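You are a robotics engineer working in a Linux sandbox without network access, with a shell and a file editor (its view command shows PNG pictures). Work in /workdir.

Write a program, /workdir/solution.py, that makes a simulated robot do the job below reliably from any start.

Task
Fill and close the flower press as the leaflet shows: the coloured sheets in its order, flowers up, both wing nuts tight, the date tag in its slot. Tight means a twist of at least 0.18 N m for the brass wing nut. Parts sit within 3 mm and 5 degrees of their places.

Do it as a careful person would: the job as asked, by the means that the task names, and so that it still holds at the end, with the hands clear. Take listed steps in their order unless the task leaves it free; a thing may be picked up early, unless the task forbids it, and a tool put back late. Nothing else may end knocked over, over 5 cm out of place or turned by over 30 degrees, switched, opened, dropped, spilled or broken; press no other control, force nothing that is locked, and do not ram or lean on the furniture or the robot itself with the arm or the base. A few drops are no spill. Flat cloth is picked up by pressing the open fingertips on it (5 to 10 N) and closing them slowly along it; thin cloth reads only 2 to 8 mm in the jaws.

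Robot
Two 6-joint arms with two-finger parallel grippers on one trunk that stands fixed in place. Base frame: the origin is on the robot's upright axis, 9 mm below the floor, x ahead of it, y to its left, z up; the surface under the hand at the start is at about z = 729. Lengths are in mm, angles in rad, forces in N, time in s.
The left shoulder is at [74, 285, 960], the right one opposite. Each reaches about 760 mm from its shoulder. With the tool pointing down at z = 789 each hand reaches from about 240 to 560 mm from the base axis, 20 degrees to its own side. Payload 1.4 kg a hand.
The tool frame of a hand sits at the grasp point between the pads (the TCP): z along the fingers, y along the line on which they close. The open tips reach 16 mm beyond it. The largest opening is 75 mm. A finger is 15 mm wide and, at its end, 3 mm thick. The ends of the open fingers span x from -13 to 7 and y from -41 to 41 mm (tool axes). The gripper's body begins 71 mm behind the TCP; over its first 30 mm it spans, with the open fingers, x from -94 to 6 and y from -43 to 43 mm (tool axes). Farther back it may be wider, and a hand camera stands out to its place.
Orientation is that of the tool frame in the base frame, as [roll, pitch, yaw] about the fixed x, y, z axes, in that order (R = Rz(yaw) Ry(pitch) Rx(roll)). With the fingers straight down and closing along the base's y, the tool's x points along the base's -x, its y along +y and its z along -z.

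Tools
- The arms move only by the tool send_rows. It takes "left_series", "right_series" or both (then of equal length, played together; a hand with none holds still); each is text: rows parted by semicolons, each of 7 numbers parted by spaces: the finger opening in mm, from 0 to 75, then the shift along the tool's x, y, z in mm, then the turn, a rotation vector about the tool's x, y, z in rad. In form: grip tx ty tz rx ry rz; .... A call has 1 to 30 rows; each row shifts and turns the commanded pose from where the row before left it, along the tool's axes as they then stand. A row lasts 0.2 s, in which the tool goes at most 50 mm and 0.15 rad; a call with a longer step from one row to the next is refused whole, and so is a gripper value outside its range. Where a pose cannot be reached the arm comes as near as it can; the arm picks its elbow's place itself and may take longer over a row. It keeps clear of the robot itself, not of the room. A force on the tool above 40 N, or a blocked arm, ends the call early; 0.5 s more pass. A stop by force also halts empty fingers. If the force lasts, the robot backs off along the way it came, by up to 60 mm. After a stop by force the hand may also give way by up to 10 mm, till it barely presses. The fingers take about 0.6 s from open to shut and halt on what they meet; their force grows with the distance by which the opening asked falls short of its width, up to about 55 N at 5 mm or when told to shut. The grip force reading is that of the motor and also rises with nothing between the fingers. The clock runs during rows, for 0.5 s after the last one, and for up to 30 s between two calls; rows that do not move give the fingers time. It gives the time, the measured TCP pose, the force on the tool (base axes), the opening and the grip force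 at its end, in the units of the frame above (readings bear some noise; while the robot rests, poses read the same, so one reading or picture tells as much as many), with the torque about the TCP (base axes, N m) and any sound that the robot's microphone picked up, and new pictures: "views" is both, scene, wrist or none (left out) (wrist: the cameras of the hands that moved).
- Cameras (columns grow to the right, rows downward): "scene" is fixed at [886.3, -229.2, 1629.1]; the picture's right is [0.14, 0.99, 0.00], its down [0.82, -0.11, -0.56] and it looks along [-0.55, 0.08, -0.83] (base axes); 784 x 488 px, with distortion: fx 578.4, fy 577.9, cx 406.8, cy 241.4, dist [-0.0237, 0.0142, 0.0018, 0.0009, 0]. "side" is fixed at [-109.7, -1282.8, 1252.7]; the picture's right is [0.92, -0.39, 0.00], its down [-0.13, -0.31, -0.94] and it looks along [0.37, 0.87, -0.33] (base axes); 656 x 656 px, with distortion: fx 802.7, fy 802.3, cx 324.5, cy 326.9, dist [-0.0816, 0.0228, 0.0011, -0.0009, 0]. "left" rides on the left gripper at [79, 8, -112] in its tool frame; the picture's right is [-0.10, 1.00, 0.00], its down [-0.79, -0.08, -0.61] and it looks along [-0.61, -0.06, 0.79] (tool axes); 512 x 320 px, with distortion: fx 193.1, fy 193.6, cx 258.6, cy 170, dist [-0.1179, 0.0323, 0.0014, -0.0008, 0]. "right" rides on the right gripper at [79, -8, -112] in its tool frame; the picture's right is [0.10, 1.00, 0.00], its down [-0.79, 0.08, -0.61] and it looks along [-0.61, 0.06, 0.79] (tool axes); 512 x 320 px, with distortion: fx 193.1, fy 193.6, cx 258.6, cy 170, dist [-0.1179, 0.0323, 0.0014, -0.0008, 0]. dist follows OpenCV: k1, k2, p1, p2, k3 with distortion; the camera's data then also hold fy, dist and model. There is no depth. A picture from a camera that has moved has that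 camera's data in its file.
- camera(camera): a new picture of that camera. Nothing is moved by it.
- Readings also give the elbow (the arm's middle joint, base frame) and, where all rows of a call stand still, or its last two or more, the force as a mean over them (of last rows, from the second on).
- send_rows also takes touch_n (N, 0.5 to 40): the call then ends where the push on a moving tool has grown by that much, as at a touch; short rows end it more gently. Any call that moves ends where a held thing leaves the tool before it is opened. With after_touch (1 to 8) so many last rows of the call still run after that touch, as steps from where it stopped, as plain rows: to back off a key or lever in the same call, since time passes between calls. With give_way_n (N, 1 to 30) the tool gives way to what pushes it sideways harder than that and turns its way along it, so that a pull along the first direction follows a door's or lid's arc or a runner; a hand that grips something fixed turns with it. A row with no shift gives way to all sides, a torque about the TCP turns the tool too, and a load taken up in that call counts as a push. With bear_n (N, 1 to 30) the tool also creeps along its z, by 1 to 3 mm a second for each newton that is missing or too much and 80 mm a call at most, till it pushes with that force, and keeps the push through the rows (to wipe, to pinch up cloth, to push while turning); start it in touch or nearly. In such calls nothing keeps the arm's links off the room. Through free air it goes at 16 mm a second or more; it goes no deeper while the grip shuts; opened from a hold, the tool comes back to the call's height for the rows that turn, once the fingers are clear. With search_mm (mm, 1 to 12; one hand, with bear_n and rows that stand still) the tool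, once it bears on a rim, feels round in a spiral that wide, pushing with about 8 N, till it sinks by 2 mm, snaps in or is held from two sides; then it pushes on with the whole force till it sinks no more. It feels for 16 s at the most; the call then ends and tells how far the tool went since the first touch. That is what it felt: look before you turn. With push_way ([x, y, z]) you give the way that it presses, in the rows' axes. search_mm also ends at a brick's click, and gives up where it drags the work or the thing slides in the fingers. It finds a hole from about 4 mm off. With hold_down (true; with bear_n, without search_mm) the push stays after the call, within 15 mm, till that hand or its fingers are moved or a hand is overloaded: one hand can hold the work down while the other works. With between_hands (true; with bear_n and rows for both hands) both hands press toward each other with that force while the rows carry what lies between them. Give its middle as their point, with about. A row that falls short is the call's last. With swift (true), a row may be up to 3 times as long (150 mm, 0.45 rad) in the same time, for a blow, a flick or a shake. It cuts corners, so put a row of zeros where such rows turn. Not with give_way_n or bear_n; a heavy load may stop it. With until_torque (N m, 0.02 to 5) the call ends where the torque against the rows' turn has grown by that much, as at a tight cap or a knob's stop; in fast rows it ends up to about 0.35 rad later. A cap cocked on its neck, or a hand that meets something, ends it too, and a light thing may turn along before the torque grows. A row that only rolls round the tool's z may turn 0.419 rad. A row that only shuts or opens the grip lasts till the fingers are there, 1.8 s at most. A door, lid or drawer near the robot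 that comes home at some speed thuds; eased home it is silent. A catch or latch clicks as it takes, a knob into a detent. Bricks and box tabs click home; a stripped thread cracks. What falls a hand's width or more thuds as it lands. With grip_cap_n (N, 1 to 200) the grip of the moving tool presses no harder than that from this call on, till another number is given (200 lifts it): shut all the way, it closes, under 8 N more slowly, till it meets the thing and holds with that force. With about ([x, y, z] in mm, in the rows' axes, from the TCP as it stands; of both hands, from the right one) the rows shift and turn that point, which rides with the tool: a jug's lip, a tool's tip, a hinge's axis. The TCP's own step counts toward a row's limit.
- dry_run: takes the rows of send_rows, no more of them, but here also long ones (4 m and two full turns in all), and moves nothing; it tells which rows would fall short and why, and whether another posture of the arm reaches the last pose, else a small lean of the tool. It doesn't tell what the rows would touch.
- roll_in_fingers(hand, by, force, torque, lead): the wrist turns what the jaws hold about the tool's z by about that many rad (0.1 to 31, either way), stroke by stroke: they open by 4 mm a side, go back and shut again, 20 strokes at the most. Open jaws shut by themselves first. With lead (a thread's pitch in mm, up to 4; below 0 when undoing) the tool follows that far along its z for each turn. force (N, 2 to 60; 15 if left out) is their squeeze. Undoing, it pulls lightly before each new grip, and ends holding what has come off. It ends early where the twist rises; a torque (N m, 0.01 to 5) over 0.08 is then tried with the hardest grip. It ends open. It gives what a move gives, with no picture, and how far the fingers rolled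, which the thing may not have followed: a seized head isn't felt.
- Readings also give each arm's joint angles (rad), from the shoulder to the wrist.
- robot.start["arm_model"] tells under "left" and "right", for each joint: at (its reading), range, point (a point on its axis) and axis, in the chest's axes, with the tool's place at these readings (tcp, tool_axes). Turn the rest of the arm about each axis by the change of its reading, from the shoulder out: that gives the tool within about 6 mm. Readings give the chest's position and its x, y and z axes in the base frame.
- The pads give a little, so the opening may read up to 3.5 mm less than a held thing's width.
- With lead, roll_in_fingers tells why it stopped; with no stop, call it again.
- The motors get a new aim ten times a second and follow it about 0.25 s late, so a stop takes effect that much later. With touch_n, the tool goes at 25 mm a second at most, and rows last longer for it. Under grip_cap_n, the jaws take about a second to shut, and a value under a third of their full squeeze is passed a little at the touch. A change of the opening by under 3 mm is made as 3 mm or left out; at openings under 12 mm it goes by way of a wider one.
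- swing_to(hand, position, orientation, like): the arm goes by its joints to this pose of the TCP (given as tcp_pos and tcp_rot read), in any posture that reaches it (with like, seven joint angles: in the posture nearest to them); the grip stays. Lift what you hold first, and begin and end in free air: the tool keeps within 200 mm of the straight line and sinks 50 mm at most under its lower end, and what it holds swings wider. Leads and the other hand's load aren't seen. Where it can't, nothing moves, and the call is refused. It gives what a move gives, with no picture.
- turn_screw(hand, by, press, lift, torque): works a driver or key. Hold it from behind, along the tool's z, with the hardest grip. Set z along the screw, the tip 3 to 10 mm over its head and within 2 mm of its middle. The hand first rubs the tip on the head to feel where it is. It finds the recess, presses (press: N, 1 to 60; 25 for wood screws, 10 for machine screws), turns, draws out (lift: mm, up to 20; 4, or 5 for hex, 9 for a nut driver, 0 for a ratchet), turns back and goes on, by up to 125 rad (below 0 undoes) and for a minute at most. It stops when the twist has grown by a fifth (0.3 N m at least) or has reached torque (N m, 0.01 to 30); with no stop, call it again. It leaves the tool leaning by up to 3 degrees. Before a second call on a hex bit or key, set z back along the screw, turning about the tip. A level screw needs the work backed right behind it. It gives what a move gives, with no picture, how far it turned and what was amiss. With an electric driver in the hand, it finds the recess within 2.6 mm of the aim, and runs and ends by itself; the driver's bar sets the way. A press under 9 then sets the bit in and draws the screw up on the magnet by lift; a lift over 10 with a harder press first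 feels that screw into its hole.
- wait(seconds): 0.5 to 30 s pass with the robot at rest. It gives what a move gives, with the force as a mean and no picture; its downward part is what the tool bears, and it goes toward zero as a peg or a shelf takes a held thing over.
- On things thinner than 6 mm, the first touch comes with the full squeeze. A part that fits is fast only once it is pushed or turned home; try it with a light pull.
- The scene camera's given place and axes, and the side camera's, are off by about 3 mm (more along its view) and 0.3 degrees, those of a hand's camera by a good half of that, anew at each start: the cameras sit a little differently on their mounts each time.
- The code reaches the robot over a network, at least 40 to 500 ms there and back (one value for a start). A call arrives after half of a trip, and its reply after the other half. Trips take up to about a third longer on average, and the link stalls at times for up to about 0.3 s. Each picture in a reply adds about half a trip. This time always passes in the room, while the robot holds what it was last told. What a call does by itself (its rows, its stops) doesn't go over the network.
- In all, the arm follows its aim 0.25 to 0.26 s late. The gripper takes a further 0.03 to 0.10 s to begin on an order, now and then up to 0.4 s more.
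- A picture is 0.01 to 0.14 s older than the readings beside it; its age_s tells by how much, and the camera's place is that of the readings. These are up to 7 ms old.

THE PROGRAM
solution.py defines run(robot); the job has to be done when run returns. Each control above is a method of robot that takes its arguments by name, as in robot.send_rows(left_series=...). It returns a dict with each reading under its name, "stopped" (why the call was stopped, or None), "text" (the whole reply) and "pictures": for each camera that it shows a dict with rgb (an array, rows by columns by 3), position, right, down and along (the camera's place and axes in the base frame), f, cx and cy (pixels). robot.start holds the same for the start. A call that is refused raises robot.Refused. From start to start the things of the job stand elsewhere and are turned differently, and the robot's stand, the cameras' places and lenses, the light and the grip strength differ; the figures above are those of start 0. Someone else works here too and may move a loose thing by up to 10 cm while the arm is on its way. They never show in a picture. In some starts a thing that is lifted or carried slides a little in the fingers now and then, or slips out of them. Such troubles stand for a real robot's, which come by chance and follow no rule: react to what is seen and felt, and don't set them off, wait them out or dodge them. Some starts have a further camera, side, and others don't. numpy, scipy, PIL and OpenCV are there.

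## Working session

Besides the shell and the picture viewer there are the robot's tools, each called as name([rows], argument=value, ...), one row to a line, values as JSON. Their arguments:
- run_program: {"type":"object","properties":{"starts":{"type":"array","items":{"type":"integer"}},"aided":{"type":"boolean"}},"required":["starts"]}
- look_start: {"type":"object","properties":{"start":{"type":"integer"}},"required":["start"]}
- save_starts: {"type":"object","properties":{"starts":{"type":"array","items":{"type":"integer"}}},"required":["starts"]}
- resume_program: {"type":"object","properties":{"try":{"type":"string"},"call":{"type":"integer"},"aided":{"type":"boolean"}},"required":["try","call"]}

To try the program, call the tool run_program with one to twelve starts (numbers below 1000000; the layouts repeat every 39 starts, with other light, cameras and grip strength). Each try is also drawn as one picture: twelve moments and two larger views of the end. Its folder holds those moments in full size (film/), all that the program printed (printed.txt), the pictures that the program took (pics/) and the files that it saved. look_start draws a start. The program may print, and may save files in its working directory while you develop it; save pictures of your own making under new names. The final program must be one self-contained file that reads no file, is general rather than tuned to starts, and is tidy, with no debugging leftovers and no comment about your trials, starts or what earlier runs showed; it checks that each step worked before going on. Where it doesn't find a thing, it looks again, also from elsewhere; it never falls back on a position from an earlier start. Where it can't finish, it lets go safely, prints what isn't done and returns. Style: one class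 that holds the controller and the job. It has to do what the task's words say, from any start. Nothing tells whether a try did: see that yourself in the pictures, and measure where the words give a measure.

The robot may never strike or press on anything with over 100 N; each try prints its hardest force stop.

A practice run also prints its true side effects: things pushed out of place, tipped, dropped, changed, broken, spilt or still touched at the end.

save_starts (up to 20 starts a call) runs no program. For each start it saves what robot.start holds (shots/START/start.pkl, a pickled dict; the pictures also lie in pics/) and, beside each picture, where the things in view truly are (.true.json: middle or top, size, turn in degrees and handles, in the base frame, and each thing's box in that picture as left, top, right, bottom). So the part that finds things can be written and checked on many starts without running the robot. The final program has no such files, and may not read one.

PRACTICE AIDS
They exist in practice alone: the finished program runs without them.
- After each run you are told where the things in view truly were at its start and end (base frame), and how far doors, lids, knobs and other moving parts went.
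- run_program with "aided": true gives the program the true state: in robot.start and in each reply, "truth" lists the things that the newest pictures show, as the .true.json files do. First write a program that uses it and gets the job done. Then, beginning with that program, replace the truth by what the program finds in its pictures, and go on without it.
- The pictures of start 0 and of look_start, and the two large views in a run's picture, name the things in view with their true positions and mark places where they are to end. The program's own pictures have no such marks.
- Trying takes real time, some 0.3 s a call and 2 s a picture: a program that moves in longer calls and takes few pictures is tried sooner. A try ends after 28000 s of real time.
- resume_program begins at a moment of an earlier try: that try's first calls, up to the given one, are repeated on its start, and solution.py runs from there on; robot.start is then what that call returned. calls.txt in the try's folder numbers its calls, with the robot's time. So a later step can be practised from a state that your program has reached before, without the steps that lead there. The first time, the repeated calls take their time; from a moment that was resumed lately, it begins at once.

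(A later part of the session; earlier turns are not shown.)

```bash
cd /workdir && cat src/a_geom.py src/b_vision.py
```

```text
"""Fills and closes the flower press.

All work is planned in the frame of the tray: its origin is under the middle of the press, on the
tray's top, with x away from the robot, y along the press and z up (mm). The arms' readings are too
rough for the fits, so each hand takes its true place from the edges that its camera sees.
"""
from contextlib import contextmanager
from functools import lru_cache
from itertools import islice, product
from types import SimpleNamespace

import cv2
import numpy as np
from scipy.spatial.transform import Rotation

inv, norm, rad = np.linalg.inv, np.linalg.norm, np.radians
HANDS = ("left", "right")


# ---------------------------------------------------------------- rigid motions

def pose(shift=(0, 0, 0), turn=(0, 0, 0)):
    """A 4 x 4 pose from a shift and a turn (a matrix or a rotation vector)."""
    turn = np.asarray(turn, float)
    out = np.eye(4)
    out[:3, :3] = turn if turn.ndim == 2 else cv2.Rodrigues(turn)[0]
    out[:3, 3] = shift
    return out


def flat(x, y, z, yaw=0.0):
    return pose((x, y, z), (0, 0, yaw))


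def carry(frame, points):
    return np.asarray(points, float) @ frame[:3, :3].T + frame[:3, 3]


def turn_of(frame):
    return Rotation.from_matrix(frame[:3, :3]).as_rotvec()


def yaw_of(frame):
    return np.arctan2(frame[1, 0] - frame[0, 1], frame[0, 0] + frame[1, 1])


def tilt_of(frame):
    return np.arccos(np.clip(frame[2, 2], -1, 1))


def wrap(angle, period=2 * np.pi):
    return (angle + period / 2) % period - period / 2


def gap(goal, now):
    """The shift and the turn, both in the outer axes, that lead from one pose to another."""
    return np.r_[goal[:3, 3] - now[:3, 3], turn_of(goal[:3, :3] @ now[:3, :3].T)]


def nudge(frame, step):
    """A pose shifted, and turned about its own origin, in the outer axes."""
    step = np.r_[step, np.zeros(6 - len(step))]
    return pose(frame[:3, 3] + step[:3], cv2.Rodrigues(step[3:])[0] @ frame[:3, :3])


def raised(frame, height):
    return nudge(frame, (0, 0, height))


def at_height(frame, z):
    return raised(frame, z - frame[2, 3])


def hand_down(place, yaw, pitch=0.0, lean=0.0):
    """A tool pose with the fingers down. At yaw 0 the camera is on the robot's side; pitch turns
    about the closing line and lowers the camera, lean lowers the finger on the tool's +y side."""
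    return pose(place, Rotation.from_euler("ZXY", [yaw, -lean, np.pi - pitch]).as_matrix())


# ---------------------------------------------------------------- arm kinematics

def arm_chain(model, chest):
    keep = [i for i, axis in enumerate(model["axis"]) if norm(axis) > 0.5]
    axes = np.array(model["axis"], float)[keep] @ chest[:3, :3].T
    tool = pose(model["tcp"], Rotation.from_matrix(np.transpose(model["tool_axes"])).as_matrix())
    return SimpleNamespace(
        keep=keep, axes=axes / norm(axes, axis=1)[:, None], tool=chest @ tool,
        points=carry(chest, np.array(model["point"])[keep]),
        at=np.array(model["at"])[keep], limits=np.array(model["range"])[keep])


def forward(chain, joints):
    """The tool's pose and the arm's Jacobian at these joint angles."""
    frame, axes, points = np.eye(4), [], []
    for axis, point, angle in zip(chain.axes, chain.points, joints - chain.at):
        axes.append(frame[:3, :3] @ axis)
        points.append(carry(frame, point))
        turn = cv2.Rodrigues(axis * angle)[0]
        frame = frame @ pose(point - turn @ point, turn)
    frame = frame @ chain.tool
    return frame, np.c_[np.cross(axes, frame[:3, 3] - points), axes].T


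def joints_for(chain, goal):
    """Joint angles of the elbow-up posture at a tool pose (base frame); out of reach, the arm is
    straight. The three middle axes are parallel and the last two meet in the wrist."""
    axes, points = chain.axes, chain.points
    spin = lambda k, angle: cv2.Rodrigues(axes[k] * angle)[0]
    angle = lambda k, a, b: np.arctan2(np.linalg.det([axes[k], a, b]), a @ b - (a @ axes[k]) * (b @ axes[k]))
    whole = goal @ inv(chain.tool)
    wrist = points[5] + axes[5] * ((points[4] - points[5]) @ axes[5])
    out = carry(whole, wrist) - points[0]
    heading = angle(0, wrist - points[0], out)
    out, turn = spin(0, -heading) @ out + points[0], spin(0, -heading) @ whole[:3, :3]
    aside = np.arcsin(np.clip(axes[1] @ turn @ axes[5], -1, 1)) - np.arcsin(axes[1] @ axes[5])
    aside *= np.sign(np.linalg.det([axes[4], axes[5], axes[1]]))
    pitch = angle(1, spin(4, aside) @ axes[5], turn @ axes[5])
    roll = angle(5, axes[4], spin(4, -aside) @ spin(1, -pitch) @ turn @ axes[4])
    links = np.array([points[2] - points[1], points[3] - points[2],
                      out - spin(1, pitch) @ (wrist - points[3]) - points[1]])
    upper, fore, span = links - np.outer(links @ axes[1], axes[1])
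    bent = angle(1, upper, fore)
    cosine = (span @ span - upper @ upper - fore @ fore) / (2 * norm(upper) * norm(fore))
    elbow = np.sign(bent) * np.arccos(np.clip(cosine, -1, 1)) - bent
    shoulder = angle(1, upper + spin(1, elbow) @ fore, span)
    middle = np.array([shoulder, elbow, pitch - shoulder - elbow]) * np.sign(axes[1:4] @ axes[1])
    return wrap(chain.at + np.r_[heading, middle, aside, roll])


# ---------------------------------------------------------------- pictures and edges

# Pictures are balanced so that the tray is of this grey; colours are given relative to it.
GREY = 60.0
COLOURS = {"wood": (1.58, 1.07, 0.78), "pale": (1.58, 1.28, 1.0), "yellow": (1.68, 1.48, 0.67),
           "green": (1.21, 1.53, 1.0), "pink": (1.74, 1.07, 1.39), "blue": (1.05, 1.33, 1.67),
           "red": (1.7, 0.3, 0.7), "brass": (1.5, 1.25, 0.1), "on wood": (1.0, 1.4, 0.1), "light": (1.5, 1.5, 1.5),
           "dark": (0.3, 0.3, 0.3)}


def view_of(picture):
    rgb = np.asarray(picture["rgb"], np.float32)
    free = np.zeros(rgb.shape[:2], np.float32)
    free[4:-4, 4:-4] = 1
    axes = np.transpose([picture["right"], picture["down"], picture["along"]])
    return SimpleNamespace(
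        rgb=rgb, smooth=cv2.GaussianBlur(rgb, (0, 0), 0.7), free=free,
        pose=pose(picture["position"], Rotation.from_matrix(axes).as_matrix()),
        focal=np.array([picture["f"], picture.get("fy", picture["f"])]),
        centre=np.array([picture["cx"], picture["cy"]]),
        lens=np.array(picture.get("dist", np.zeros(5)), float))


def balance(view, grey):
    """Scales the colours so that this one becomes the tray's standard grey."""
    gain = (GREY / np.maximum(grey, 3)).astype(np.float32)
    view.rgb, view.smooth = view.rgb * gain, view.smooth * gain


def project(view, points):
    """Pixels of points; those behind the camera or far to its side go off the picture."""
    local = (np.asarray(points, float) - view.pose[:3, 3]) @ view.pose[:3, :3]
    depth = np.maximum(local[..., 2], np.hypot(local[..., 0], local[..., 1]) / 2.6 + 1e-6)
    x, y = local[..., 0] / depth, local[..., 1] / depth
    k1, k2, p1, p2, k3 = view.lens
    r = x * x + y * y
    gain = 1 + r * (k1 + r * (k2 + r * k3))
    return np.stack([x * gain + 2 * p1 * x * y + p2 * (r + 2 * x * x),
                     y * gain + p1 * (r + 2 * y * y) + 2 * p2 * x * y], -1) * view.focal + view.centre


def on_level(view, pixels, z):
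    """Where the rays through these pixels meet the level z."""
    matrix = np.array([[view.focal[0], 0, view.centre[0]], [0, view.focal[1], view.centre[1]], [0, 0, 1]])
    plain = cv2.undistortPointsIter(np.reshape(pixels, (-1, 1, 2)).astype(float), matrix, view.lens,
                                    None, None, (cv2.TERM_CRITERIA_COUNT, 20, 0))[:, 0]
    rays = np.c_[plain, np.ones(len(plain))] @ view.pose[:3, :3].T
    return view.pose[:3, 3] + rays * (z - view.pose[2, 3]) / np.minimum(rays[:, 2:], -1e-3)


def sample(image, pixels):
    shape = pixels.shape[:-1]
    grid = np.clip(pixels, -9, 9999).astype(np.float32).reshape(shape[0], -1, 2)
    return cv2.remap(image, grid, None, cv2.INTER_LINEAR).reshape(shape + image.shape[2:])


def edge_line(points, colour, side=0.0, face=(0, 0, 1), step=4.0, trim=1.5):
    """Samples along the rim of a face, which lies to the left of the line. A row holds the place,
    the tangent, the outward way, the colour contrast and the height of the wall under the rim."""
    contrast = np.array(COLOURS[colour]) - 0.9
    points, rows = np.asarray(points, float), []
    for a, b in zip(points[:-1], points[1:]):
        length = norm(b - a)
        along = (b - a) / length
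        count = max(1, int((length - 2 * trim) / step + 0.437))
        for s in trim + (np.arange(count) + 0.5) / count * (length - 2 * trim):
            rows.append(np.r_[a + along * s, along, np.cross(along, face), contrast / norm(contrast), side])
    return np.array(rows)


def level_line(points, z, colour, side=0.0, **spacing):
    return edge_line([(x, y, z) for x, y in points], colour, side, **spacing)


def rectangle(x0, x1, y0, y1):
    return [(x1, y0), (x1, y1), (x0, y1), (x0, y0), (x1, y0)]


def circle(radius, count, x=0.0, y=0.0):
    angles = np.linspace(0, 2 * np.pi, count + 1)
    return np.c_[np.cos(angles), np.sin(angles)] * radius / np.cos(np.pi / count) + (x, y)


def carry_edges(frame, edges):
    out = edges.copy()
    out[:, :9] = (edges[:, :9].reshape(-1, 3) @ frame[:3, :3].T).reshape(-1, 9)
    out[:, :3] += frame[:3, 3]
    return out


def outline(view, frame, pieces, colour):
    """Edge samples along the outline of convex bodies as this camera sees them."""
    corners = [carry(frame, piece) for piece in pieces]
    pixels = [project(view, points).astype(np.float32) for points in corners]
    orders = [cv2.convexHull(p, clockwise=True, returnPoints=False)[:, 0] for p in pixels]
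    toward = view.pose[:3, 3] - frame[:3, 3]
    lines = []
    for k, order in enumerate(orders):
        edges = edge_line(corners[k][np.r_[order, order[0]]], colour, face=toward / norm(toward), step=1.5, trim=0)
        others = [pixels[j][orders[j]] for j in range(len(pieces)) if j != k]
        lines.append(edges[[all(cv2.pointPolygonTest(hull, tuple(beside), True) < -0.5 for hull in others)
                            for beside in project(view, edges[:, :3] + edges[:, 6:9])]])
    return np.vstack(lines)


def hidden_by(eye, points, frame, low, high):
    """Which points a box hides from the eye."""
    start = carry(inv(frame), eye)
    ray = carry(inv(frame), points) - start + 1e-9
    a, b = (low - start) / ray, (high - start) / ray
    enter, leave = np.minimum(a, b).max(1), np.maximum(a, b).min(1)
    return (enter < leave) & (enter < 1) & (leave > 0)


def edge_pixels(view, edges):
    """Pixels and outward normals of edge samples, how far each is to be trusted, and its flow: the
    pixels that it goes along its normal for each mm along x, y and z."""
    pixels = project(view, edges[:, :3])
    slope = np.stack([project(view, edges[:, :3] + 0.01 * axis) - pixels for axis in np.eye(3)], 2) * 100
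    along = np.einsum("nij,nj->ni", slope, edges[:, 3:6])
    length = norm(along, axis=1) + 1e-9
    normals = along[:, ::-1] * (1, -1) / length[:, None]
    normals *= np.sign(np.einsum("ni,nij,nj->n", normals, slope, edges[:, 6:9]))[:, None]
    flow = np.einsum("ni,nij->nj", normals, slope)
    wall = np.clip(-flow[:, 2] * edges[:, 12], 0, 3)
    trust = (sample(view.free, pixels) > 0.99) * np.minimum(length, 1) / (1 + wall ** 2)
    return pixels, normals, trust, flow


def edge_slopes(view, edges, pixels, normals, offsets):
    """How sharply each sample's colour ends, at offsets half a pixel apart along its normal."""
    offsets = np.r_[offsets[0] - 0.5, offsets, offsets[-1] + 0.5]
    line = pixels[:, None] + offsets[:, None] * normals[:, None]
    across = (normals[:, ::-1] * (1, -1))[:, None]
    colours = sum(sample(view.smooth, line + k * across) for k in (-1.2, 0, 1.2)) / 3
    level = (colours * edges[:, None, 9:12]).sum(2)
    return level[:, :-2] - level[:, 2:]


def edge_offsets(view, edges, pixels, normals, reach):
    """The offset and the strength (0 to 1) of the best edge near each sample."""
    offsets = np.arange(-reach - 0.5, reach + 0.51, 0.5)
    slopes = edge_slopes(view, edges, pixels, normals, offsets)
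    before, here, after = slopes[:, :-2], slopes[:, 1:-1], slopes[:, 2:]
    score = here * ((here >= before) & (here > after)) * np.exp(-0.5 * (offsets[1:-1] / reach) ** 2)
    best = np.arange(len(edges)), score.argmax(1)
    bend = np.minimum(before[best] - 2 * here[best] + after[best], -1e-6)
    fine = np.clip(0.25 * (before[best] - after[best]) / bend, -0.5, 0.5)
    return offsets[best[1] + 1] + fine, np.clip((score[best] - 2) / 6, 0, 1)


def about(pivot, step):
    """The motion that turns about a pivot and shifts."""
    return pose(np.add(pivot, step[:3]), step[3:6]) @ pose(np.negative(pivot))


def fit_edges(sights, pivot, spread, reaches=(6, 4, 2.5, 2, 2), start=np.zeros(6)):
    """Moves edges rigidly onto what (view, edges) pairs show. spread holds the standard deviations,
    or the covariance, of the shift and of the turn about the pivot."""
    spread = np.asarray(spread, float)
    prior = np.eye(7) / 0.1 ** 2
    prior[:6, :6] = inv(spread) if spread.ndim == 2 else np.diag(spread ** -2)
    state = np.r_[start, 0.0]  # The last entry is how far blur swells all outlines, in pixels.
    for reach in reaches:
        motion, parts = about(pivot, state), []
        for view, edges in sights:
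            if len(edges):
                edges = carry_edges(motion, edges)
                pixels, normals, trust, flow = edge_pixels(view, edges)
                offset, strength = edge_offsets(view, edges, pixels + state[6] * normals, normals, reach)
                lever = edges[:, :3] - pivot - state[:3]
                parts.append(np.c_[flow, np.cross(lever, flow), np.ones(len(flow)), offset, strength, trust])
        rows = np.vstack(parts + [np.zeros((1, 10))])
        jacobian, (offset, strength, trust) = rows[:, :7], rows[:, 7:].T
        step = np.zeros(7)
        for k in range(8):
            width = max(0.8, 0.6 * reach * 0.8 ** k)
            weight = trust * strength / (1 + ((offset - jacobian @ step) / width) ** 2) ** 2
            weight /= max(0.5, reach / 4) ** 2
            information = jacobian.T @ (jacobian * weight[:, None])
            step = np.linalg.solve(information + prior, jacobian.T @ (weight * offset) - prior @ state)
        state = state + step
    found = (trust * (strength > 0.1) * (abs(offset - jacobian @ step) < 1)).sum()
    return SimpleNamespace(step=state[:6], motion=about(pivot, state), found=found, seen=trust.sum(),
                           share=found / max(trust.sum(), 1e-6), swell=state[6],
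                           covariance=inv(information + prior)[:6, :6])


def best_start(sights, pivot, steps, reach):
    """Of some small steps, the one that lays the edges best onto the picture's."""
    score = np.zeros(len(steps))
    offsets = np.arange(-reach, reach + 0.1, 0.5)
    for view, edges in sights:
        pixels, normals, trust, flow = edge_pixels(view, edges)
        use = np.flatnonzero(trust > 0)
        use = use[::len(use) // 400 + 1]
        if len(use):
            slopes = np.clip(edge_slopes(view, edges[use], pixels[use], normals[use], offsets) - 2, 0, 8)
            slopes = cv2.GaussianBlur(slopes, (21, 1), 4)
            slopes[:, [0, -1]] = 0
            jacobian = np.c_[flow[use], np.cross(edges[use, :3] - pivot, flow[use])]
            index = np.clip(2 * (jacobian @ steps.T + reach) + 0.5, 0, len(offsets) - 1).astype(int)
            score += np.take_along_axis(slopes, index, 1).sum(0)
    return steps[score.argmax()]
```

```bash
cd /workdir && cat src/c_kit.py
```

```text
# ---------------------------------------------------------------- shapes of the kit and the hand

RAIL_TOP, BASE_TOP, STUD_TOP, STUD_Y, TABLE = 10.0, 14.0, 74.3, 78.0, -9.0
TRAY_NEAR, TRAY_FAR, TRAY_SIDE = -178.0, 201.0, 348.0
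RACK_X, RACK_Y = (-123.0, -33.0, 57.0, 147.0), 245.0
SIZES = {"spacer": (52, 180, 4), "sheet": (52, 180, 2.4), "top": (60, 200, 12), "base": (60, 200, BASE_TOP),
         "washer": (22, 22, 3), "nut": (13, 31, 15), "tag": (4, 34, 50)}
PLATES = ("spacer", "sheet", "top")
SHEET_COLOURS = ("yellow", "green", "pink", "blue")


def part_edges(kind, colour):
    z = SIZES[kind][2]
    if kind in ("spacer", "sheet"):
        end = np.array([(26, -90), (26, 90), (3.5, 90), (3.5, 74.5), (-3.5, 74.5), (-3.5, 90), (-26, 90)])
        return np.vstack([level_line(side * end, z, colour, z) for side in (1, -1)])
    if kind == "top":
        holes = [level_line(circle(3.4, 10, 0, y)[::-1], z, colour, trim=0) for y in (STUD_Y, -STUD_Y)]
        return np.vstack(holes + [level_line(rectangle(-30, 30, -100, 100), z, colour, z, trim=7),
                                  level_line(rectangle(-2.6, 2.6, -17.6, 17.6)[::-1], z, colour)])
    if kind == "base":
        return np.vstack([level_line([(30 * s, -66 * s), (30 * s, 66 * s)], z, colour, z) for s in (1, -1)])
    return np.zeros((0, 13))


def part_pieces(kind):
    """A part as the corners of convex bodies."""
    turned = lambda *rings: np.array([(x, y, z) for radius, z in rings for x, y in circle(radius, 24)[1:]])
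    upright = lambda shape, half: np.array([(x, y, z) for y, z in shape for x in (-half, half)])
    if kind == "nut":
        wing = np.array([(6, 0.3), (12, 4.4), (15.2, 8.7), (15.1, 12.8), (13.4, 15), (10, 15), (6.9, 11.4), (4.8, 7.2)])
        return [turned((6.05, 0), (5.35, 7.9)), upright(wing, 1), upright(wing * (-1, 1), 1)]
    if kind == "washer":
        return [turned((10.9, 0), (10.9, 3))]
    if kind == "tag":
        return [upright([(side * y, z) for y, z in ((17, 0), (17, 42), (9, 50)) for side in (1, -1)], 2)]
    x, y, z = SIZES[kind]
    return [box_points((-x / 2, -y / 2, 0), (x / 2, y / 2, z), 500)]


def new_part(kind, colour, frame, state="loose"):
    """A part's origin is the middle of its underside. It is loose, held, placed or lost."""
    half = np.array(SIZES[kind]) * (0.5, 0.5, 0)
    return SimpleNamespace(
        kind=kind, colour=colour, name=f"{colour} sheet" if kind == "sheet" else kind, pose=frame, state=state,
        edges=part_edges(kind, colour), pieces=part_pieces(kind), low=-half, high=half + (0, 0, SIZES[kind][2]))


def middle_of(part):
    return carry(part.pose, (part.low + part.high) / 2)


def corners_of(part, frame=None):
    return carry(part.pose if frame is None else frame, np.vstack(part.pieces))


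def tray_boxes():
    """The table, the tray and what is fixed to it, as the low and high corners of boxes."""
    boxes = [((-210, -900, -60), (900, 900, TABLE)), ((TRAY_NEAR, -360, -20), (TRAY_FAR, 360, 0)),
             ((-122, -24, 0), (-104, 24, 10))]
    halves = [((TRAY_NEAR, 348, 0), (TRAY_FAR, 360, 16)), ((-38.3, 70.5, 0), (38.3, 108.3, 8)),
              ((-118, 50, 0), (-108, 60, 9)), ((-3, STUD_Y - 3, 0), (3, STUD_Y + 3, STUD_TOP))]
    halves += [((near, y - 4, 0), (far, y + 4, RAIL_TOP))
               for near, far, y in ((57, 198, 50), (-160, 184, RACK_Y - 50), (-160, 184, RACK_Y + 50))]
    return np.sort(np.vstack([boxes, halves, np.multiply(halves, (1, -1, 1))]), axis=1)


def box_distance(points, low, high):
    """The distance of points from a box, below zero inside it."""
    beyond = np.maximum(low - points, points - high)
    return norm(np.maximum(beyond, 0), axis=-1) + np.minimum(beyond.max(-1), 0)


def tray_edges():
    """What is fixed to the tray: its rims, the rails, the cradle of the press, the tag's holder."""
    lines = [level_line(rectangle(-122, -104, -24, 24), 10, "pale", 10),
             level_line([(TRAY_NEAR, 340), (TRAY_NEAR, -340)], 0, "light", 9, step=5),
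             level_line([(TRAY_FAR, -340), (TRAY_FAR, 340)], 0, "light", 9, step=5)]
    cradle = np.array([(31, 70.5), (38.3, 70.5), (38.3, 108.3), (-38.3, 108.3), (-38.3, 70.5), (-31, 70.5)])
    for side in (1, -1):
        lines.append(level_line(side * cradle, 8, "pale", 8))
        lines.append(level_line(side * np.array([(-165, 348), (165, 348)]), 16, "pink", 16, step=6))
        lines.append(level_line(side * np.array([(165, 360), (-165, 360)]), 16, "pink", 16, step=6))
        for near, far, y in ((-160, 184, -RACK_Y), (57, 195, 0), (-160, 184, RACK_Y)):
            y += 50 * side
            lines.append(level_line(rectangle(near, far, y - 4, y + 4), RAIL_TOP, "pale", 10))
    return np.vstack(lines)


FINGER_Z = (15, 8, 0, -10, -20, -30, -40, -50)
FINGER_THICKNESS = (1.9, 3.4, 4.85, 6.45, 9.95, 14.2, 18.3, 22.3)
FINGER_BACK = (-4.2, -10.6, -17.4, -24, -32, -48, -63, -82)
FINGER_FRONT, FINGER_TIP = 8.2, 16.0


def finger_edges(opening):
    """The fingers' outline as their own camera sees it (tool frame)."""
    lines = []
    for side in (1, -1):
        outer = [(FINGER_FRONT, side * (opening / 2 + t), z) for z, t in zip(FINGER_Z, FINGER_THICKNESS)]
        inner = [(x, side * (opening / 2 + 0.14), z) for z, x in zip(FINGER_Z[:4], FINGER_BACK)]
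        lines.append(edge_line(outer, "dark", face=(-side, 0, 0), step=2, trim=0))
        if opening > 20:
            lines.append(edge_line(inner, "dark", face=(0, -1, 0), step=4, trim=0))
    return np.vstack(lines)


def finger_points(opening, side):
    """Corners of one finger (tool frame)."""
    rows = zip((FINGER_TIP,) + FINGER_Z[1:] + (-66,), FINGER_THICKNESS + (23,), FINGER_BACK + (-94,))
    return np.array([(x, side * (opening / 2 + y), z) for z, thickness, back in rows
                     for x in (7.2, back) for y in (0, thickness)])


def box_points(low, high, step):
    axes = [np.linspace(a, b, int(np.ceil((b - a) / step)) + 1) for a, b in zip(low, high)]
    return np.stack(np.meshgrid(*axes, indexing="ij"), -1).reshape(-1, 3)


@lru_cache
def hand_points(opening):
    """Points all over a hand (tool frame), and the room that each of them should have."""
    points = [box_points((-94, -46, -101), (8, 46, -71), 6), box_points((-80, -38, -240), (-5, 38, -101), 20),
              box_points((0, -12, -132), (74, 12, -112), 8), box_points((70, -22, -138), (102, 22, -104), 6)]
    for z in np.r_[FINGER_TIP:0:-2, 0:-66:-5]:
        thickness, back = (np.interp(-z, np.negative(FINGER_Z + (-56,)), sizes)
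                           for sizes in (FINGER_THICKNESS + (23,), FINGER_BACK + (-94,)))
        finger = box_points((back, opening / 2, z), (7, opening / 2 + thickness, z), 2.5 if z > 0 else 5)
        points += [finger, finger * (1, -1, 1)]
    points = np.vstack(points)
    return points, 0.3 + 0.05 * (FINGER_TIP - points[:, 2]).clip(0, 130)


def grip_pose(point, yaw, pitch, lean, under):
    """The tool pose whose pads are centred on a point, with their lowest corner so far under it."""
    pad = np.array([(7, -14), (7, FINGER_TIP), (-3.5, FINGER_TIP), (-17.4, 0)])
    heights = -pad @ (np.sin(pitch), np.cos(pitch))
    first = heights.argmin()
    ends = [[np.interp(heights[first] + under, heights[first::way] + 1e-6 * np.arange(len(pad[first::way])), c)
             for c in pad[first::way].T] for way in (1, -1)]
    x, z = np.mean(ends, 0)
    return hand_down(point, yaw, pitch, lean) @ pose((-x, 0, -z))


def blank(view, points, margin=3):
    """Marks what a convex body covers as not to be looked at."""
    hull = cv2.convexHull(np.clip(project(view, points), -2000, 2000).round().astype(np.int32))
    cv2.fillConvexPoly(view.free, hull, 0)
    if margin:
        cv2.polylines(view.free, [hull], True, 0, 2 * margin)


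def blank_hand(view, tool, opening, margin=3):
    for side in (1, -1):
        corners = carry(tool, finger_points(opening, side))
        for first in range(0, len(corners) - 4, 4):
            blank(view, corners[first:first + 8], margin)
    blank(view, carry(tool, box_points((-94, -62, -105), (8, 62, -66), 40)), margin)


def tray_grey(view):
    """The median colour of the bare tray, or None if too little of it is in view."""
    points = box_points((-170, -340, 0), (195, 340, 0), 7)
    x, y = points[:, 0], abs(points[:, 1])
    points = points[((y > 115) & (y < 148)) | ((x < -48) & (y < 148)) | (x < -160) | (x > 185)]
    pixels = project(view, points)
    colours = sample(view.smooth, pixels)[sample(view.free, pixels) > 0.99]
    return np.median(colours, 0) if len(colours) > 25 else None


def likeness(rgb, colour):
    """How near the hue of each pixel is to a colour's, from 0 to 1."""
    red, green, blue = np.moveaxis(rgb, -1, 0)
    ramp = lambda value, low, high: np.clip((value - low) / (high - low), 0, 1)
    if colour == "brass":
        return ramp((green - blue) / (green + 4), 0.3, 0.55) * ramp(green / (red + 1), 0.45, 0.55)
    if colour == "red":
        return ramp((red - green) / (red + 6), 0.42, 0.58)
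    wanted = np.array(COLOURS[colour], np.float32)
    total = rgb.sum(-1, keepdims=True)
    off = norm((rgb + 2) / (total + 6) - wanted / wanted.sum(), axis=-1)
    return np.exp(-0.5 * (off / 0.04) ** 2) * np.clip(total[..., 0] / (2 * GREY), 0, 1)


def plan_of(view, low, high, z, step):
    """The picture as seen from straight above, on the level z: colours, what is in view, places."""
    x, y = np.meshgrid(np.arange(low[0], high[0], step), np.arange(low[1], high[1], step), indexing="ij")
    places = np.stack([x, y, np.full(x.shape, z)], -1)
    pixels = project(view, places)
    return sample(view.smooth, pixels), sample(view.free, pixels) > 0.99, places


def rack_places():
    """Where the kit's flat parts are laid out: (kind, pose)."""
    places = [(kind, x, y) for x in RACK_X for kind, y in (("spacer", RACK_Y), ("sheet", -RACK_Y))]
    return [(kind, flat(x, y, RAIL_TOP)) for kind, x, y in places + [("spacer", 85, 0), ("top", 167, 0)]]


def colour_on(view, frame, z):
    """How much a plate at this pose looks like wood and like each of the sheets."""
    pixels = project(view, carry(frame, box_points((-20, -70, z), (20, 70, z), 5)))
    colours, free = sample(view.smooth, pixels), sample(view.free, pixels)
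    return np.array([(likeness(colours, name) * free).mean() for name in ("wood",) + SHEET_COLOURS])


def find_tray(picture, level):
    """The tray's pose in the base frame from one fixed camera, and how many edges bear it out."""
    view, step = view_of(picture), 5.0
    colours, free, places = plan_of(view, (-100, -750), (950, 700), level + RAIL_TOP, step)
    middle = free & (abs(places[..., 0] - 450) < 250) & (abs(places[..., 1]) < 400)
    if middle.sum() < 100:
        return None, 0
    grey = np.median(colours[middle] / (colours[middle].mean(1, keepdims=True) + 1), 0)
    colours = colours * (GREY / grey / np.median(colours[middle])).astype(np.float32)
    tint = norm(colours - colours.mean(2, keepdims=True), axis=2) + 0.3 * colours.mean(2)
    blur = lambda image: cv2.GaussianBlur(image.astype(np.float32), (0, 0), 5)
    tint = np.clip(tint - blur(tint * free) / (blur(free) + 1e-3), -8, 8) * free
    plates = rack_places() + [("base", flat(0, 0, 0))]
    guesses = []
    for yaw in rad(np.arange(-30, 31, 2)):
        pattern = np.zeros((121, 161), np.float32)
        for kind, frame in plates:
            corners = np.array(SIZES[kind]) / 2 * [(1, 1, 0), (1, -1, 0), (-1, -1, 0), (-1, 1, 0)]
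            corners = carry(flat(0, 0, 0, yaw) @ frame, corners)[:, 1::-1] / step + (80, 60)
            cv2.fillConvexPoly(pattern, corners.round().astype(np.int32), 1)
        score = cv2.matchTemplate(tint.astype(np.float32), pattern - blur(pattern), cv2.TM_CCORR)
        row, column = np.unravel_index(score.argmax(), score.shape)
        guesses.append((score.max(), flat(*places[row + 60, column + 80, :2], level, yaw)))
    tray = max(guesses, key=lambda guess: guess[0])[1]
    view.pose = inv(tray) @ view.pose
    grey = tray_grey(view)
    if grey is None:
        return None, 0
    balance(view, grey)
    names = ("wood",) + SHEET_COLOURS
    edges = [carry_edges(frame, part_edges(kind, names[colour_on(view, frame, 3).argmax()]))
             for kind, frame in plates]
    fit = fit_edges([(view, np.vstack(edges + [tray_edges()]))], np.zeros(3),
                    (15, 15, 15, 1e-4, 1e-4, 0.05), (6, 6, 4, 2.5, 2, 2))
    return tray @ fit.motion, fit.found * (fit.share > 0.4)
```

```bash
cd /workdir && cat src/d_ctrl.py
```

```text
# ---------------------------------------------------------------- the controller and the job

SAFE_Z = 118.0
TUCKED = (-0.35, 1.85, 1.48, 1.57, 0.0)
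# The beam that carries the arms, from the chest, and the leaflet's leaning board behind the tray.
BEAM = np.array([(-300, -600, -165), (165, 600, -107)])
LEAFLET = pose((228, 0, TABLE), (0, 0.45, 0))
# Standard deviations of what a hand's true pose has beyond its reading: the joints' zeros, an offset
# of the tool, an offset of the whole arm, sag with reach, and a rest that changes as the arm moves.
ERROR_SPREAD = np.r_[0.02, 0.02, 0.03, 0.05, 0.05, 0.05, [2] * 3, [0.02] * 3, [6] * 3, [0.01] * 3,
                     [0.01] * 3, [0.9] * 3, [0.006] * 3]
GRIP_FORCE = {"sheet": 5, "spacer": 7, "top": 30, "washer": 20, "nut": 20, "tag": 15}
LEAFLET_ORDER = ("spacer", "pink sheet", "spacer", "yellow sheet", "spacer", "blue sheet", "spacer",
                 "green sheet", "spacer", "top")


class FlowerPress:
    """A step that fails raises RuntimeError; it is then planned anew from what the cameras show."""

    def __init__(self, robot):
        self.robot, self.reply = robot, robot.start
        self.random = np.random.default_rng(1)
        self.chest = pose(robot.start["chest position"], np.transpose(robot.start["chest axes"]))
        self.tray = np.eye(4)
        self.fixed, self.boxes = tray_edges(), tray_boxes()
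        self.parts = []
        self.arms = [self.new_arm(name) for name in HANDS]

    def new_arm(self, name):
        start = self.robot.start
        arm = SimpleNamespace(
            name=name, side=1 if name == "left" else -1, chain=arm_chain(start["arm_model"][name], self.chest),
            error=np.zeros(len(ERROR_SPREAD)), doubt=np.diag(ERROR_SPREAD ** 2), joints=None,
            lead=np.zeros(6), held=None, hold=None, parked=False)
        self.take_readings(arm)
        arm.aim, arm.grip = arm.read, min(arm.opening, 75.0)
        arm.told_mount = arm.mount = inv(arm.read) @ view_of(start["pictures"][name]).pose
        return arm

    # ------------------------------------------------------------ where a hand truly is

    def take_readings(self, arm):
        reading = lambda key: np.array(self.reply[f"{arm.name}_{key}"], float)
        arm.read = pose(reading("tcp_pos"), Rotation.from_euler("xyz", reading("tcp_rot")).as_matrix())
        arm.opening, arm.force, arm.torque = float(reading("opening")), reading("contact_force"), reading("torque")
        joints = reading("joint angles")[arm.chain.keep]
        if arm.joints is not None:
            keep = np.ones(len(arm.error))
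            keep[-6:] = np.exp(-np.sqrt(norm(joints - arm.joints) / 0.4))
            arm.error = arm.error * keep
            arm.doubt = arm.doubt * np.outer(keep, keep) + np.diag((1 - keep ** 2) * ERROR_SPREAD ** 2)
        arm.joints = joints

    def error_map(self, arm, joints):
        """How each of the arm's error terms shifts and turns the tool (tray axes)."""
        tool, jacobian = forward(arm.chain, joints)
        whole = np.eye(6)
        whole[:3, 3:] = np.cross(np.eye(3), tool[:3, 3] - self.tray[:3, 3]).T
        reach = norm((tool[:3, 3] - arm.chain.points[0])[:2]) / 200 - 2
        terms = np.c_[jacobian, np.kron(np.eye(2), tool[:3, :3]), whole, jacobian[:, 1:4] * reach]
        return np.c_[np.kron(np.eye(2), self.tray[:3, :3].T) @ terms, np.eye(6)]

    def where(self, arm):
        return nudge(inv(self.tray) @ arm.read, self.error_map(arm, arm.joints) @ arm.error)

    def reading_for(self, arm, goal):
        """The reading (base frame) at which the tool truly is at the goal."""
        return self.tray @ nudge(goal, -self.error_map(arm, joints_for(arm.chain, self.tray @ goal)) @ arm.error)

    def shoulder(self, arm):
        return carry(inv(self.tray), arm.chain.points[0])

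    # ------------------------------------------------------------ where a hand can go

    def margin(self, arm, tool, opening=75):
        """How far (rad) the arm is from its limits at this pose; below zero if it can't get there."""
        def joint_margin(reading):
            joints, (low, high) = joints_for(arm.chain, reading), arm.chain.limits.T
            return min((joints - low).min(), (high - joints).min(), (joints[2] - 0.45) / 3)

        if joint_margin(self.tray @ tool) < -0.2:
            return -1.0
        reading = self.reading_for(arm, tool)
        for frame, wanted in ((reading, 4), (self.tray @ tool, 0)):
            if frame[0, 3] < BEAM[1, 0] + 220:
                points = carry(inv(self.chest) @ frame, hand_points(round(opening))[0])
                if box_distance(points, *BEAM).min() < wanted:
                    return -1.0
        return joint_margin(reading)

    def room(self, points, but=None):
        """The distance from each point to the nearest thing."""
        bodies = [(np.eye(4), low, high) for low, high in self.boxes] + [
            (part.pose, part.low, part.high) for part in self.parts
            if part is not but and part.state in ("loose", "placed")]
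        room = np.minimum(-carry(inv(LEAFLET), points)[:, 0], 440 - points[:, 1])
        near = points[:, 2] < STUD_TOP + 15
        for frame, low, high in bodies:
            room[near] = np.minimum(room[near], box_distance(carry(inv(frame), points[near]), low, high))
        return room

    def clear(self, tool, opening, but=None):
        points, wanted = hand_points(round(opening))
        points = carry(tool, points)
        tips = points[wanted < 1]
        beside = np.vstack([tips + (x, y, 0) for x, y in product((-1.2, 1.2), repeat=2)])
        return self.room(beside, but).min() > 0.2 and (self.room(points, but) > wanted).all()

    def way_out(self, arm, tool, opening):
        """Stations from this pose up to where the hand is over everything, or None. The way bends
        toward the shoulder where reach is short, and away from it under the robot's beam."""
        level = SAFE_Z + (30 if arm.held and arm.held.kind == "tag" else 0)
        inward = self.shoulder(arm)[:2] - tool[:2, 3]
        if carry(self.tray, tool[:3, 3])[0] < BEAM[1, 0] + 190:
            bends = [(x, 0) for x in (0, 20, 40, 60, 90, 120)]
        else:
            bends = [d * inward / norm(inward) for d in (0, 15, 30, 50)]
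        lifted = at_height(tool, max(tool[2, 3], min(tool[2, 3] + 20, 65)))
        for bend in bends:
            top = at_height(nudge(tool, bend), max(level, tool[2, 3]))
            stations = [nudge(lifted, np.multiply(bend, 0.1)), at_height(top, max(lifted[2, 3], 65)), top]
            between = at_height(top, (stations[1][2, 3] + top[2, 3]) / 2)
            if all(self.margin(arm, station, opening) > 0.01 for station in (top, between, stations[1])):
                return stations
        return None

    # ------------------------------------------------------------ motion

    def send(self, arm, aims, grip=None, **options):
        """Plays a row for each aim (base frame). Returns why it stopped or fell short, or None."""
        grips = np.broadcast_to(np.clip(arm.grip if grip is None else grip, 0, 75), len(aims))
        steps = [(aim, opening) for start, end, opening in zip([arm.aim] + aims, aims, grips)
                 for aim in self.line(start, end, 245, 0.74)]
        for first in range(0, len(steps), 30):
            rows, aim = [], arm.aim
            for goal, opening in steps[first:first + 30]:
                step, aim = inv(aim) @ goal, goal
                rows.append(" ".join(f"{v:.5f}" for v in (opening, *step[:3, 3], *turn_of(step))))
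            self.reply = self.robot.send_rows(**{f"{arm.name}_series": "; ".join(rows)}, **options)
            self.take_readings(arm)
            arm.aim, arm.grip = aim, float(opening)
            stopped = self.reply["stopped"] or ("out of reach" in self.reply["text"] and "out of reach")
            if stopped:
                arm.aim, arm.lead = arm.read, np.zeros(6)
                return stopped
        return None

    def go(self, arm, aims, grip=None, **options):
        stopped = self.send(arm, aims, grip, **options)
        if stopped:
            raise RuntimeError(f"the {arm.name} arm didn't finish a move ({stopped})")

    @staticmethod
    def line(start, end, speed, turn_speed=0.6):
        step = gap(end, start)
        count = int(max(norm(step[:3]) / speed, norm(step[3:]) / turn_speed) / 0.2) + 1
        return [nudge(start, step * (k + 1) / count) for k in range(count)]

    @staticmethod
    def sweep(arm, start, end, speed):
        """Aims between two readings, along which the joints turn evenly and the tool doesn't dip."""
        ends = [joints_for(arm.chain, reading) for reading in (start, end)]
        way = [forward(arm.chain, joints)[0] for joints in np.linspace(*ends, 9)]
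        longest = max(max(norm(s[:3]) / speed, norm(s[3:]) / 0.7) for s in map(gap, way[1:], way))
        way = [forward(arm.chain, joints)[0] for joints in np.linspace(*ends, int(40 * longest) + 2)[1:-1]]
        return [at_height(aim, max(aim[2, 3], min(start[2, 3], end[2, 3]))) for aim in way] + [end]

    def rising(self, arm):
        now, aims = self.where(arm), [arm.aim]
        stations = self.way_out(arm, now, arm.opening) or [at_height(now, max(now[2, 3], SAFE_Z))]
        for station, speed in zip(stations, (70, 150, 150)):
            if norm(gap(station, now)) > 3:
                aims += self.line(aims[-1], nudge(self.reading_for(arm, station), arm.lead), speed)
        return aims[1:] or aims

    def landing(self, arm, goal):
        """Aims that come down on the goal with every joint turning the same way each time, so that
        friction and play leave the hand behind its aim by nearly the same amount: its lead."""
        aim = nudge(self.reading_for(arm, goal), arm.lead)
        aside = nudge(raised(aim, 10), forward(arm.chain, joints_for(arm.chain, aim))[1] @ (0.01, 0, 0, 0, 0, 0.025))
        return [aside, aside] + [raised(aim, z) for z in (9, 6, 3, 0, 0, 0)]

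    def arrive(self, arm, aims, grip, gain):
        self.go(arm, aims, grip)
        view = self.look(arm)
        arm.lead += gain * (gap(arm.aim, arm.read) - arm.lead)
        return view

    def land(self, arm, goal, gain=0.5):
        """Comes down on a goal nearby and looks."""
        aims = self.landing(arm, goal)
        return self.arrive(arm, self.line(arm.aim, aims[0], 80)[:-1] + aims, None, gain)

    def travel(self, arm, goal, grip=None):
        """Goes up, over everything on the tray and down to the goal, and looks."""
        for other in self.arms:
            if other is not arm:
                self.park(other)
        aims, speed = self.rising(arm), 150 if arm.held else 220
        grips, opening = [arm.grip] * len(aims), arm.opening if grip is None else grip
        stations = self.way_out(arm, goal, opening) or [at_height(goal, max(goal[2, 3], SAFE_Z))] * 3
        middle, top = (nudge(self.reading_for(arm, station), arm.lead) for station in stations[1:])
        level = arm.held and arm.held.kind in PLATES and norm(gap(top, aims[-1])[3:]) < 1
        aims += self.line(aims[-1], top, speed) if level else self.sweep(arm, aims[-1], top, speed)
        down = self.landing(arm, goal)
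        aims += self.line(top, middle, 130) + self.line(middle, down[0], 130) + down[1:]
        grips += [arm.grip if grip is None else grip] * (len(aims) - len(grips))
        arm.parked = False
        return self.arrive(arm, aims, grips, 1.0)

    def shift(self, arm, step, speed=25, rest=1, **options):
        """Moves the aim by a step in the tray's axes."""
        end = nudge(arm.aim, np.kron(np.eye(2), self.tray[:3, :3]) @ np.r_[step, np.zeros(6 - len(step))])
        self.go(arm, self.line(arm.aim, end, speed) + [end] * rest, **options)

    def set_grip(self, arm, opening, force=200):
        """Opens or shuts the fingers and waits till they rest."""
        self.go(arm, [arm.aim] * (1 if opening else 3), opening, grip_cap_n=force)
        for _ in range(6):
            before = arm.opening
            if abs(before - opening) < 2 or (not opening and self.reply[f"{arm.name}_grasp_force"] > min(0.8 * force, 30)):
                break
            self.go(arm, [arm.aim] * 2)
            if abs(arm.opening - before) < 0.4:
                break

    def park(self, arm):
        """Folds the arm at its shoulder, where it is clear of the table and of the other arm."""
        if not arm.parked:
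            aims = self.rising(arm)
            tucked = lambda heading: forward(arm.chain, np.r_[heading, TUCKED])[0]
            aims += self.sweep(arm, aims[-1], tucked(joints_for(arm.chain, aims[-1])[0]), 235)
            x, y, _ = carry(self.tray, (TRAY_NEAR, 330 * arm.side, 0)) - arm.chain.points[0]
            self.go(arm, aims + self.sweep(arm, aims[-1], tucked(np.arctan2(y, x) * arm.chain.axes[0, 2]), 235))
            arm.parked = True
```

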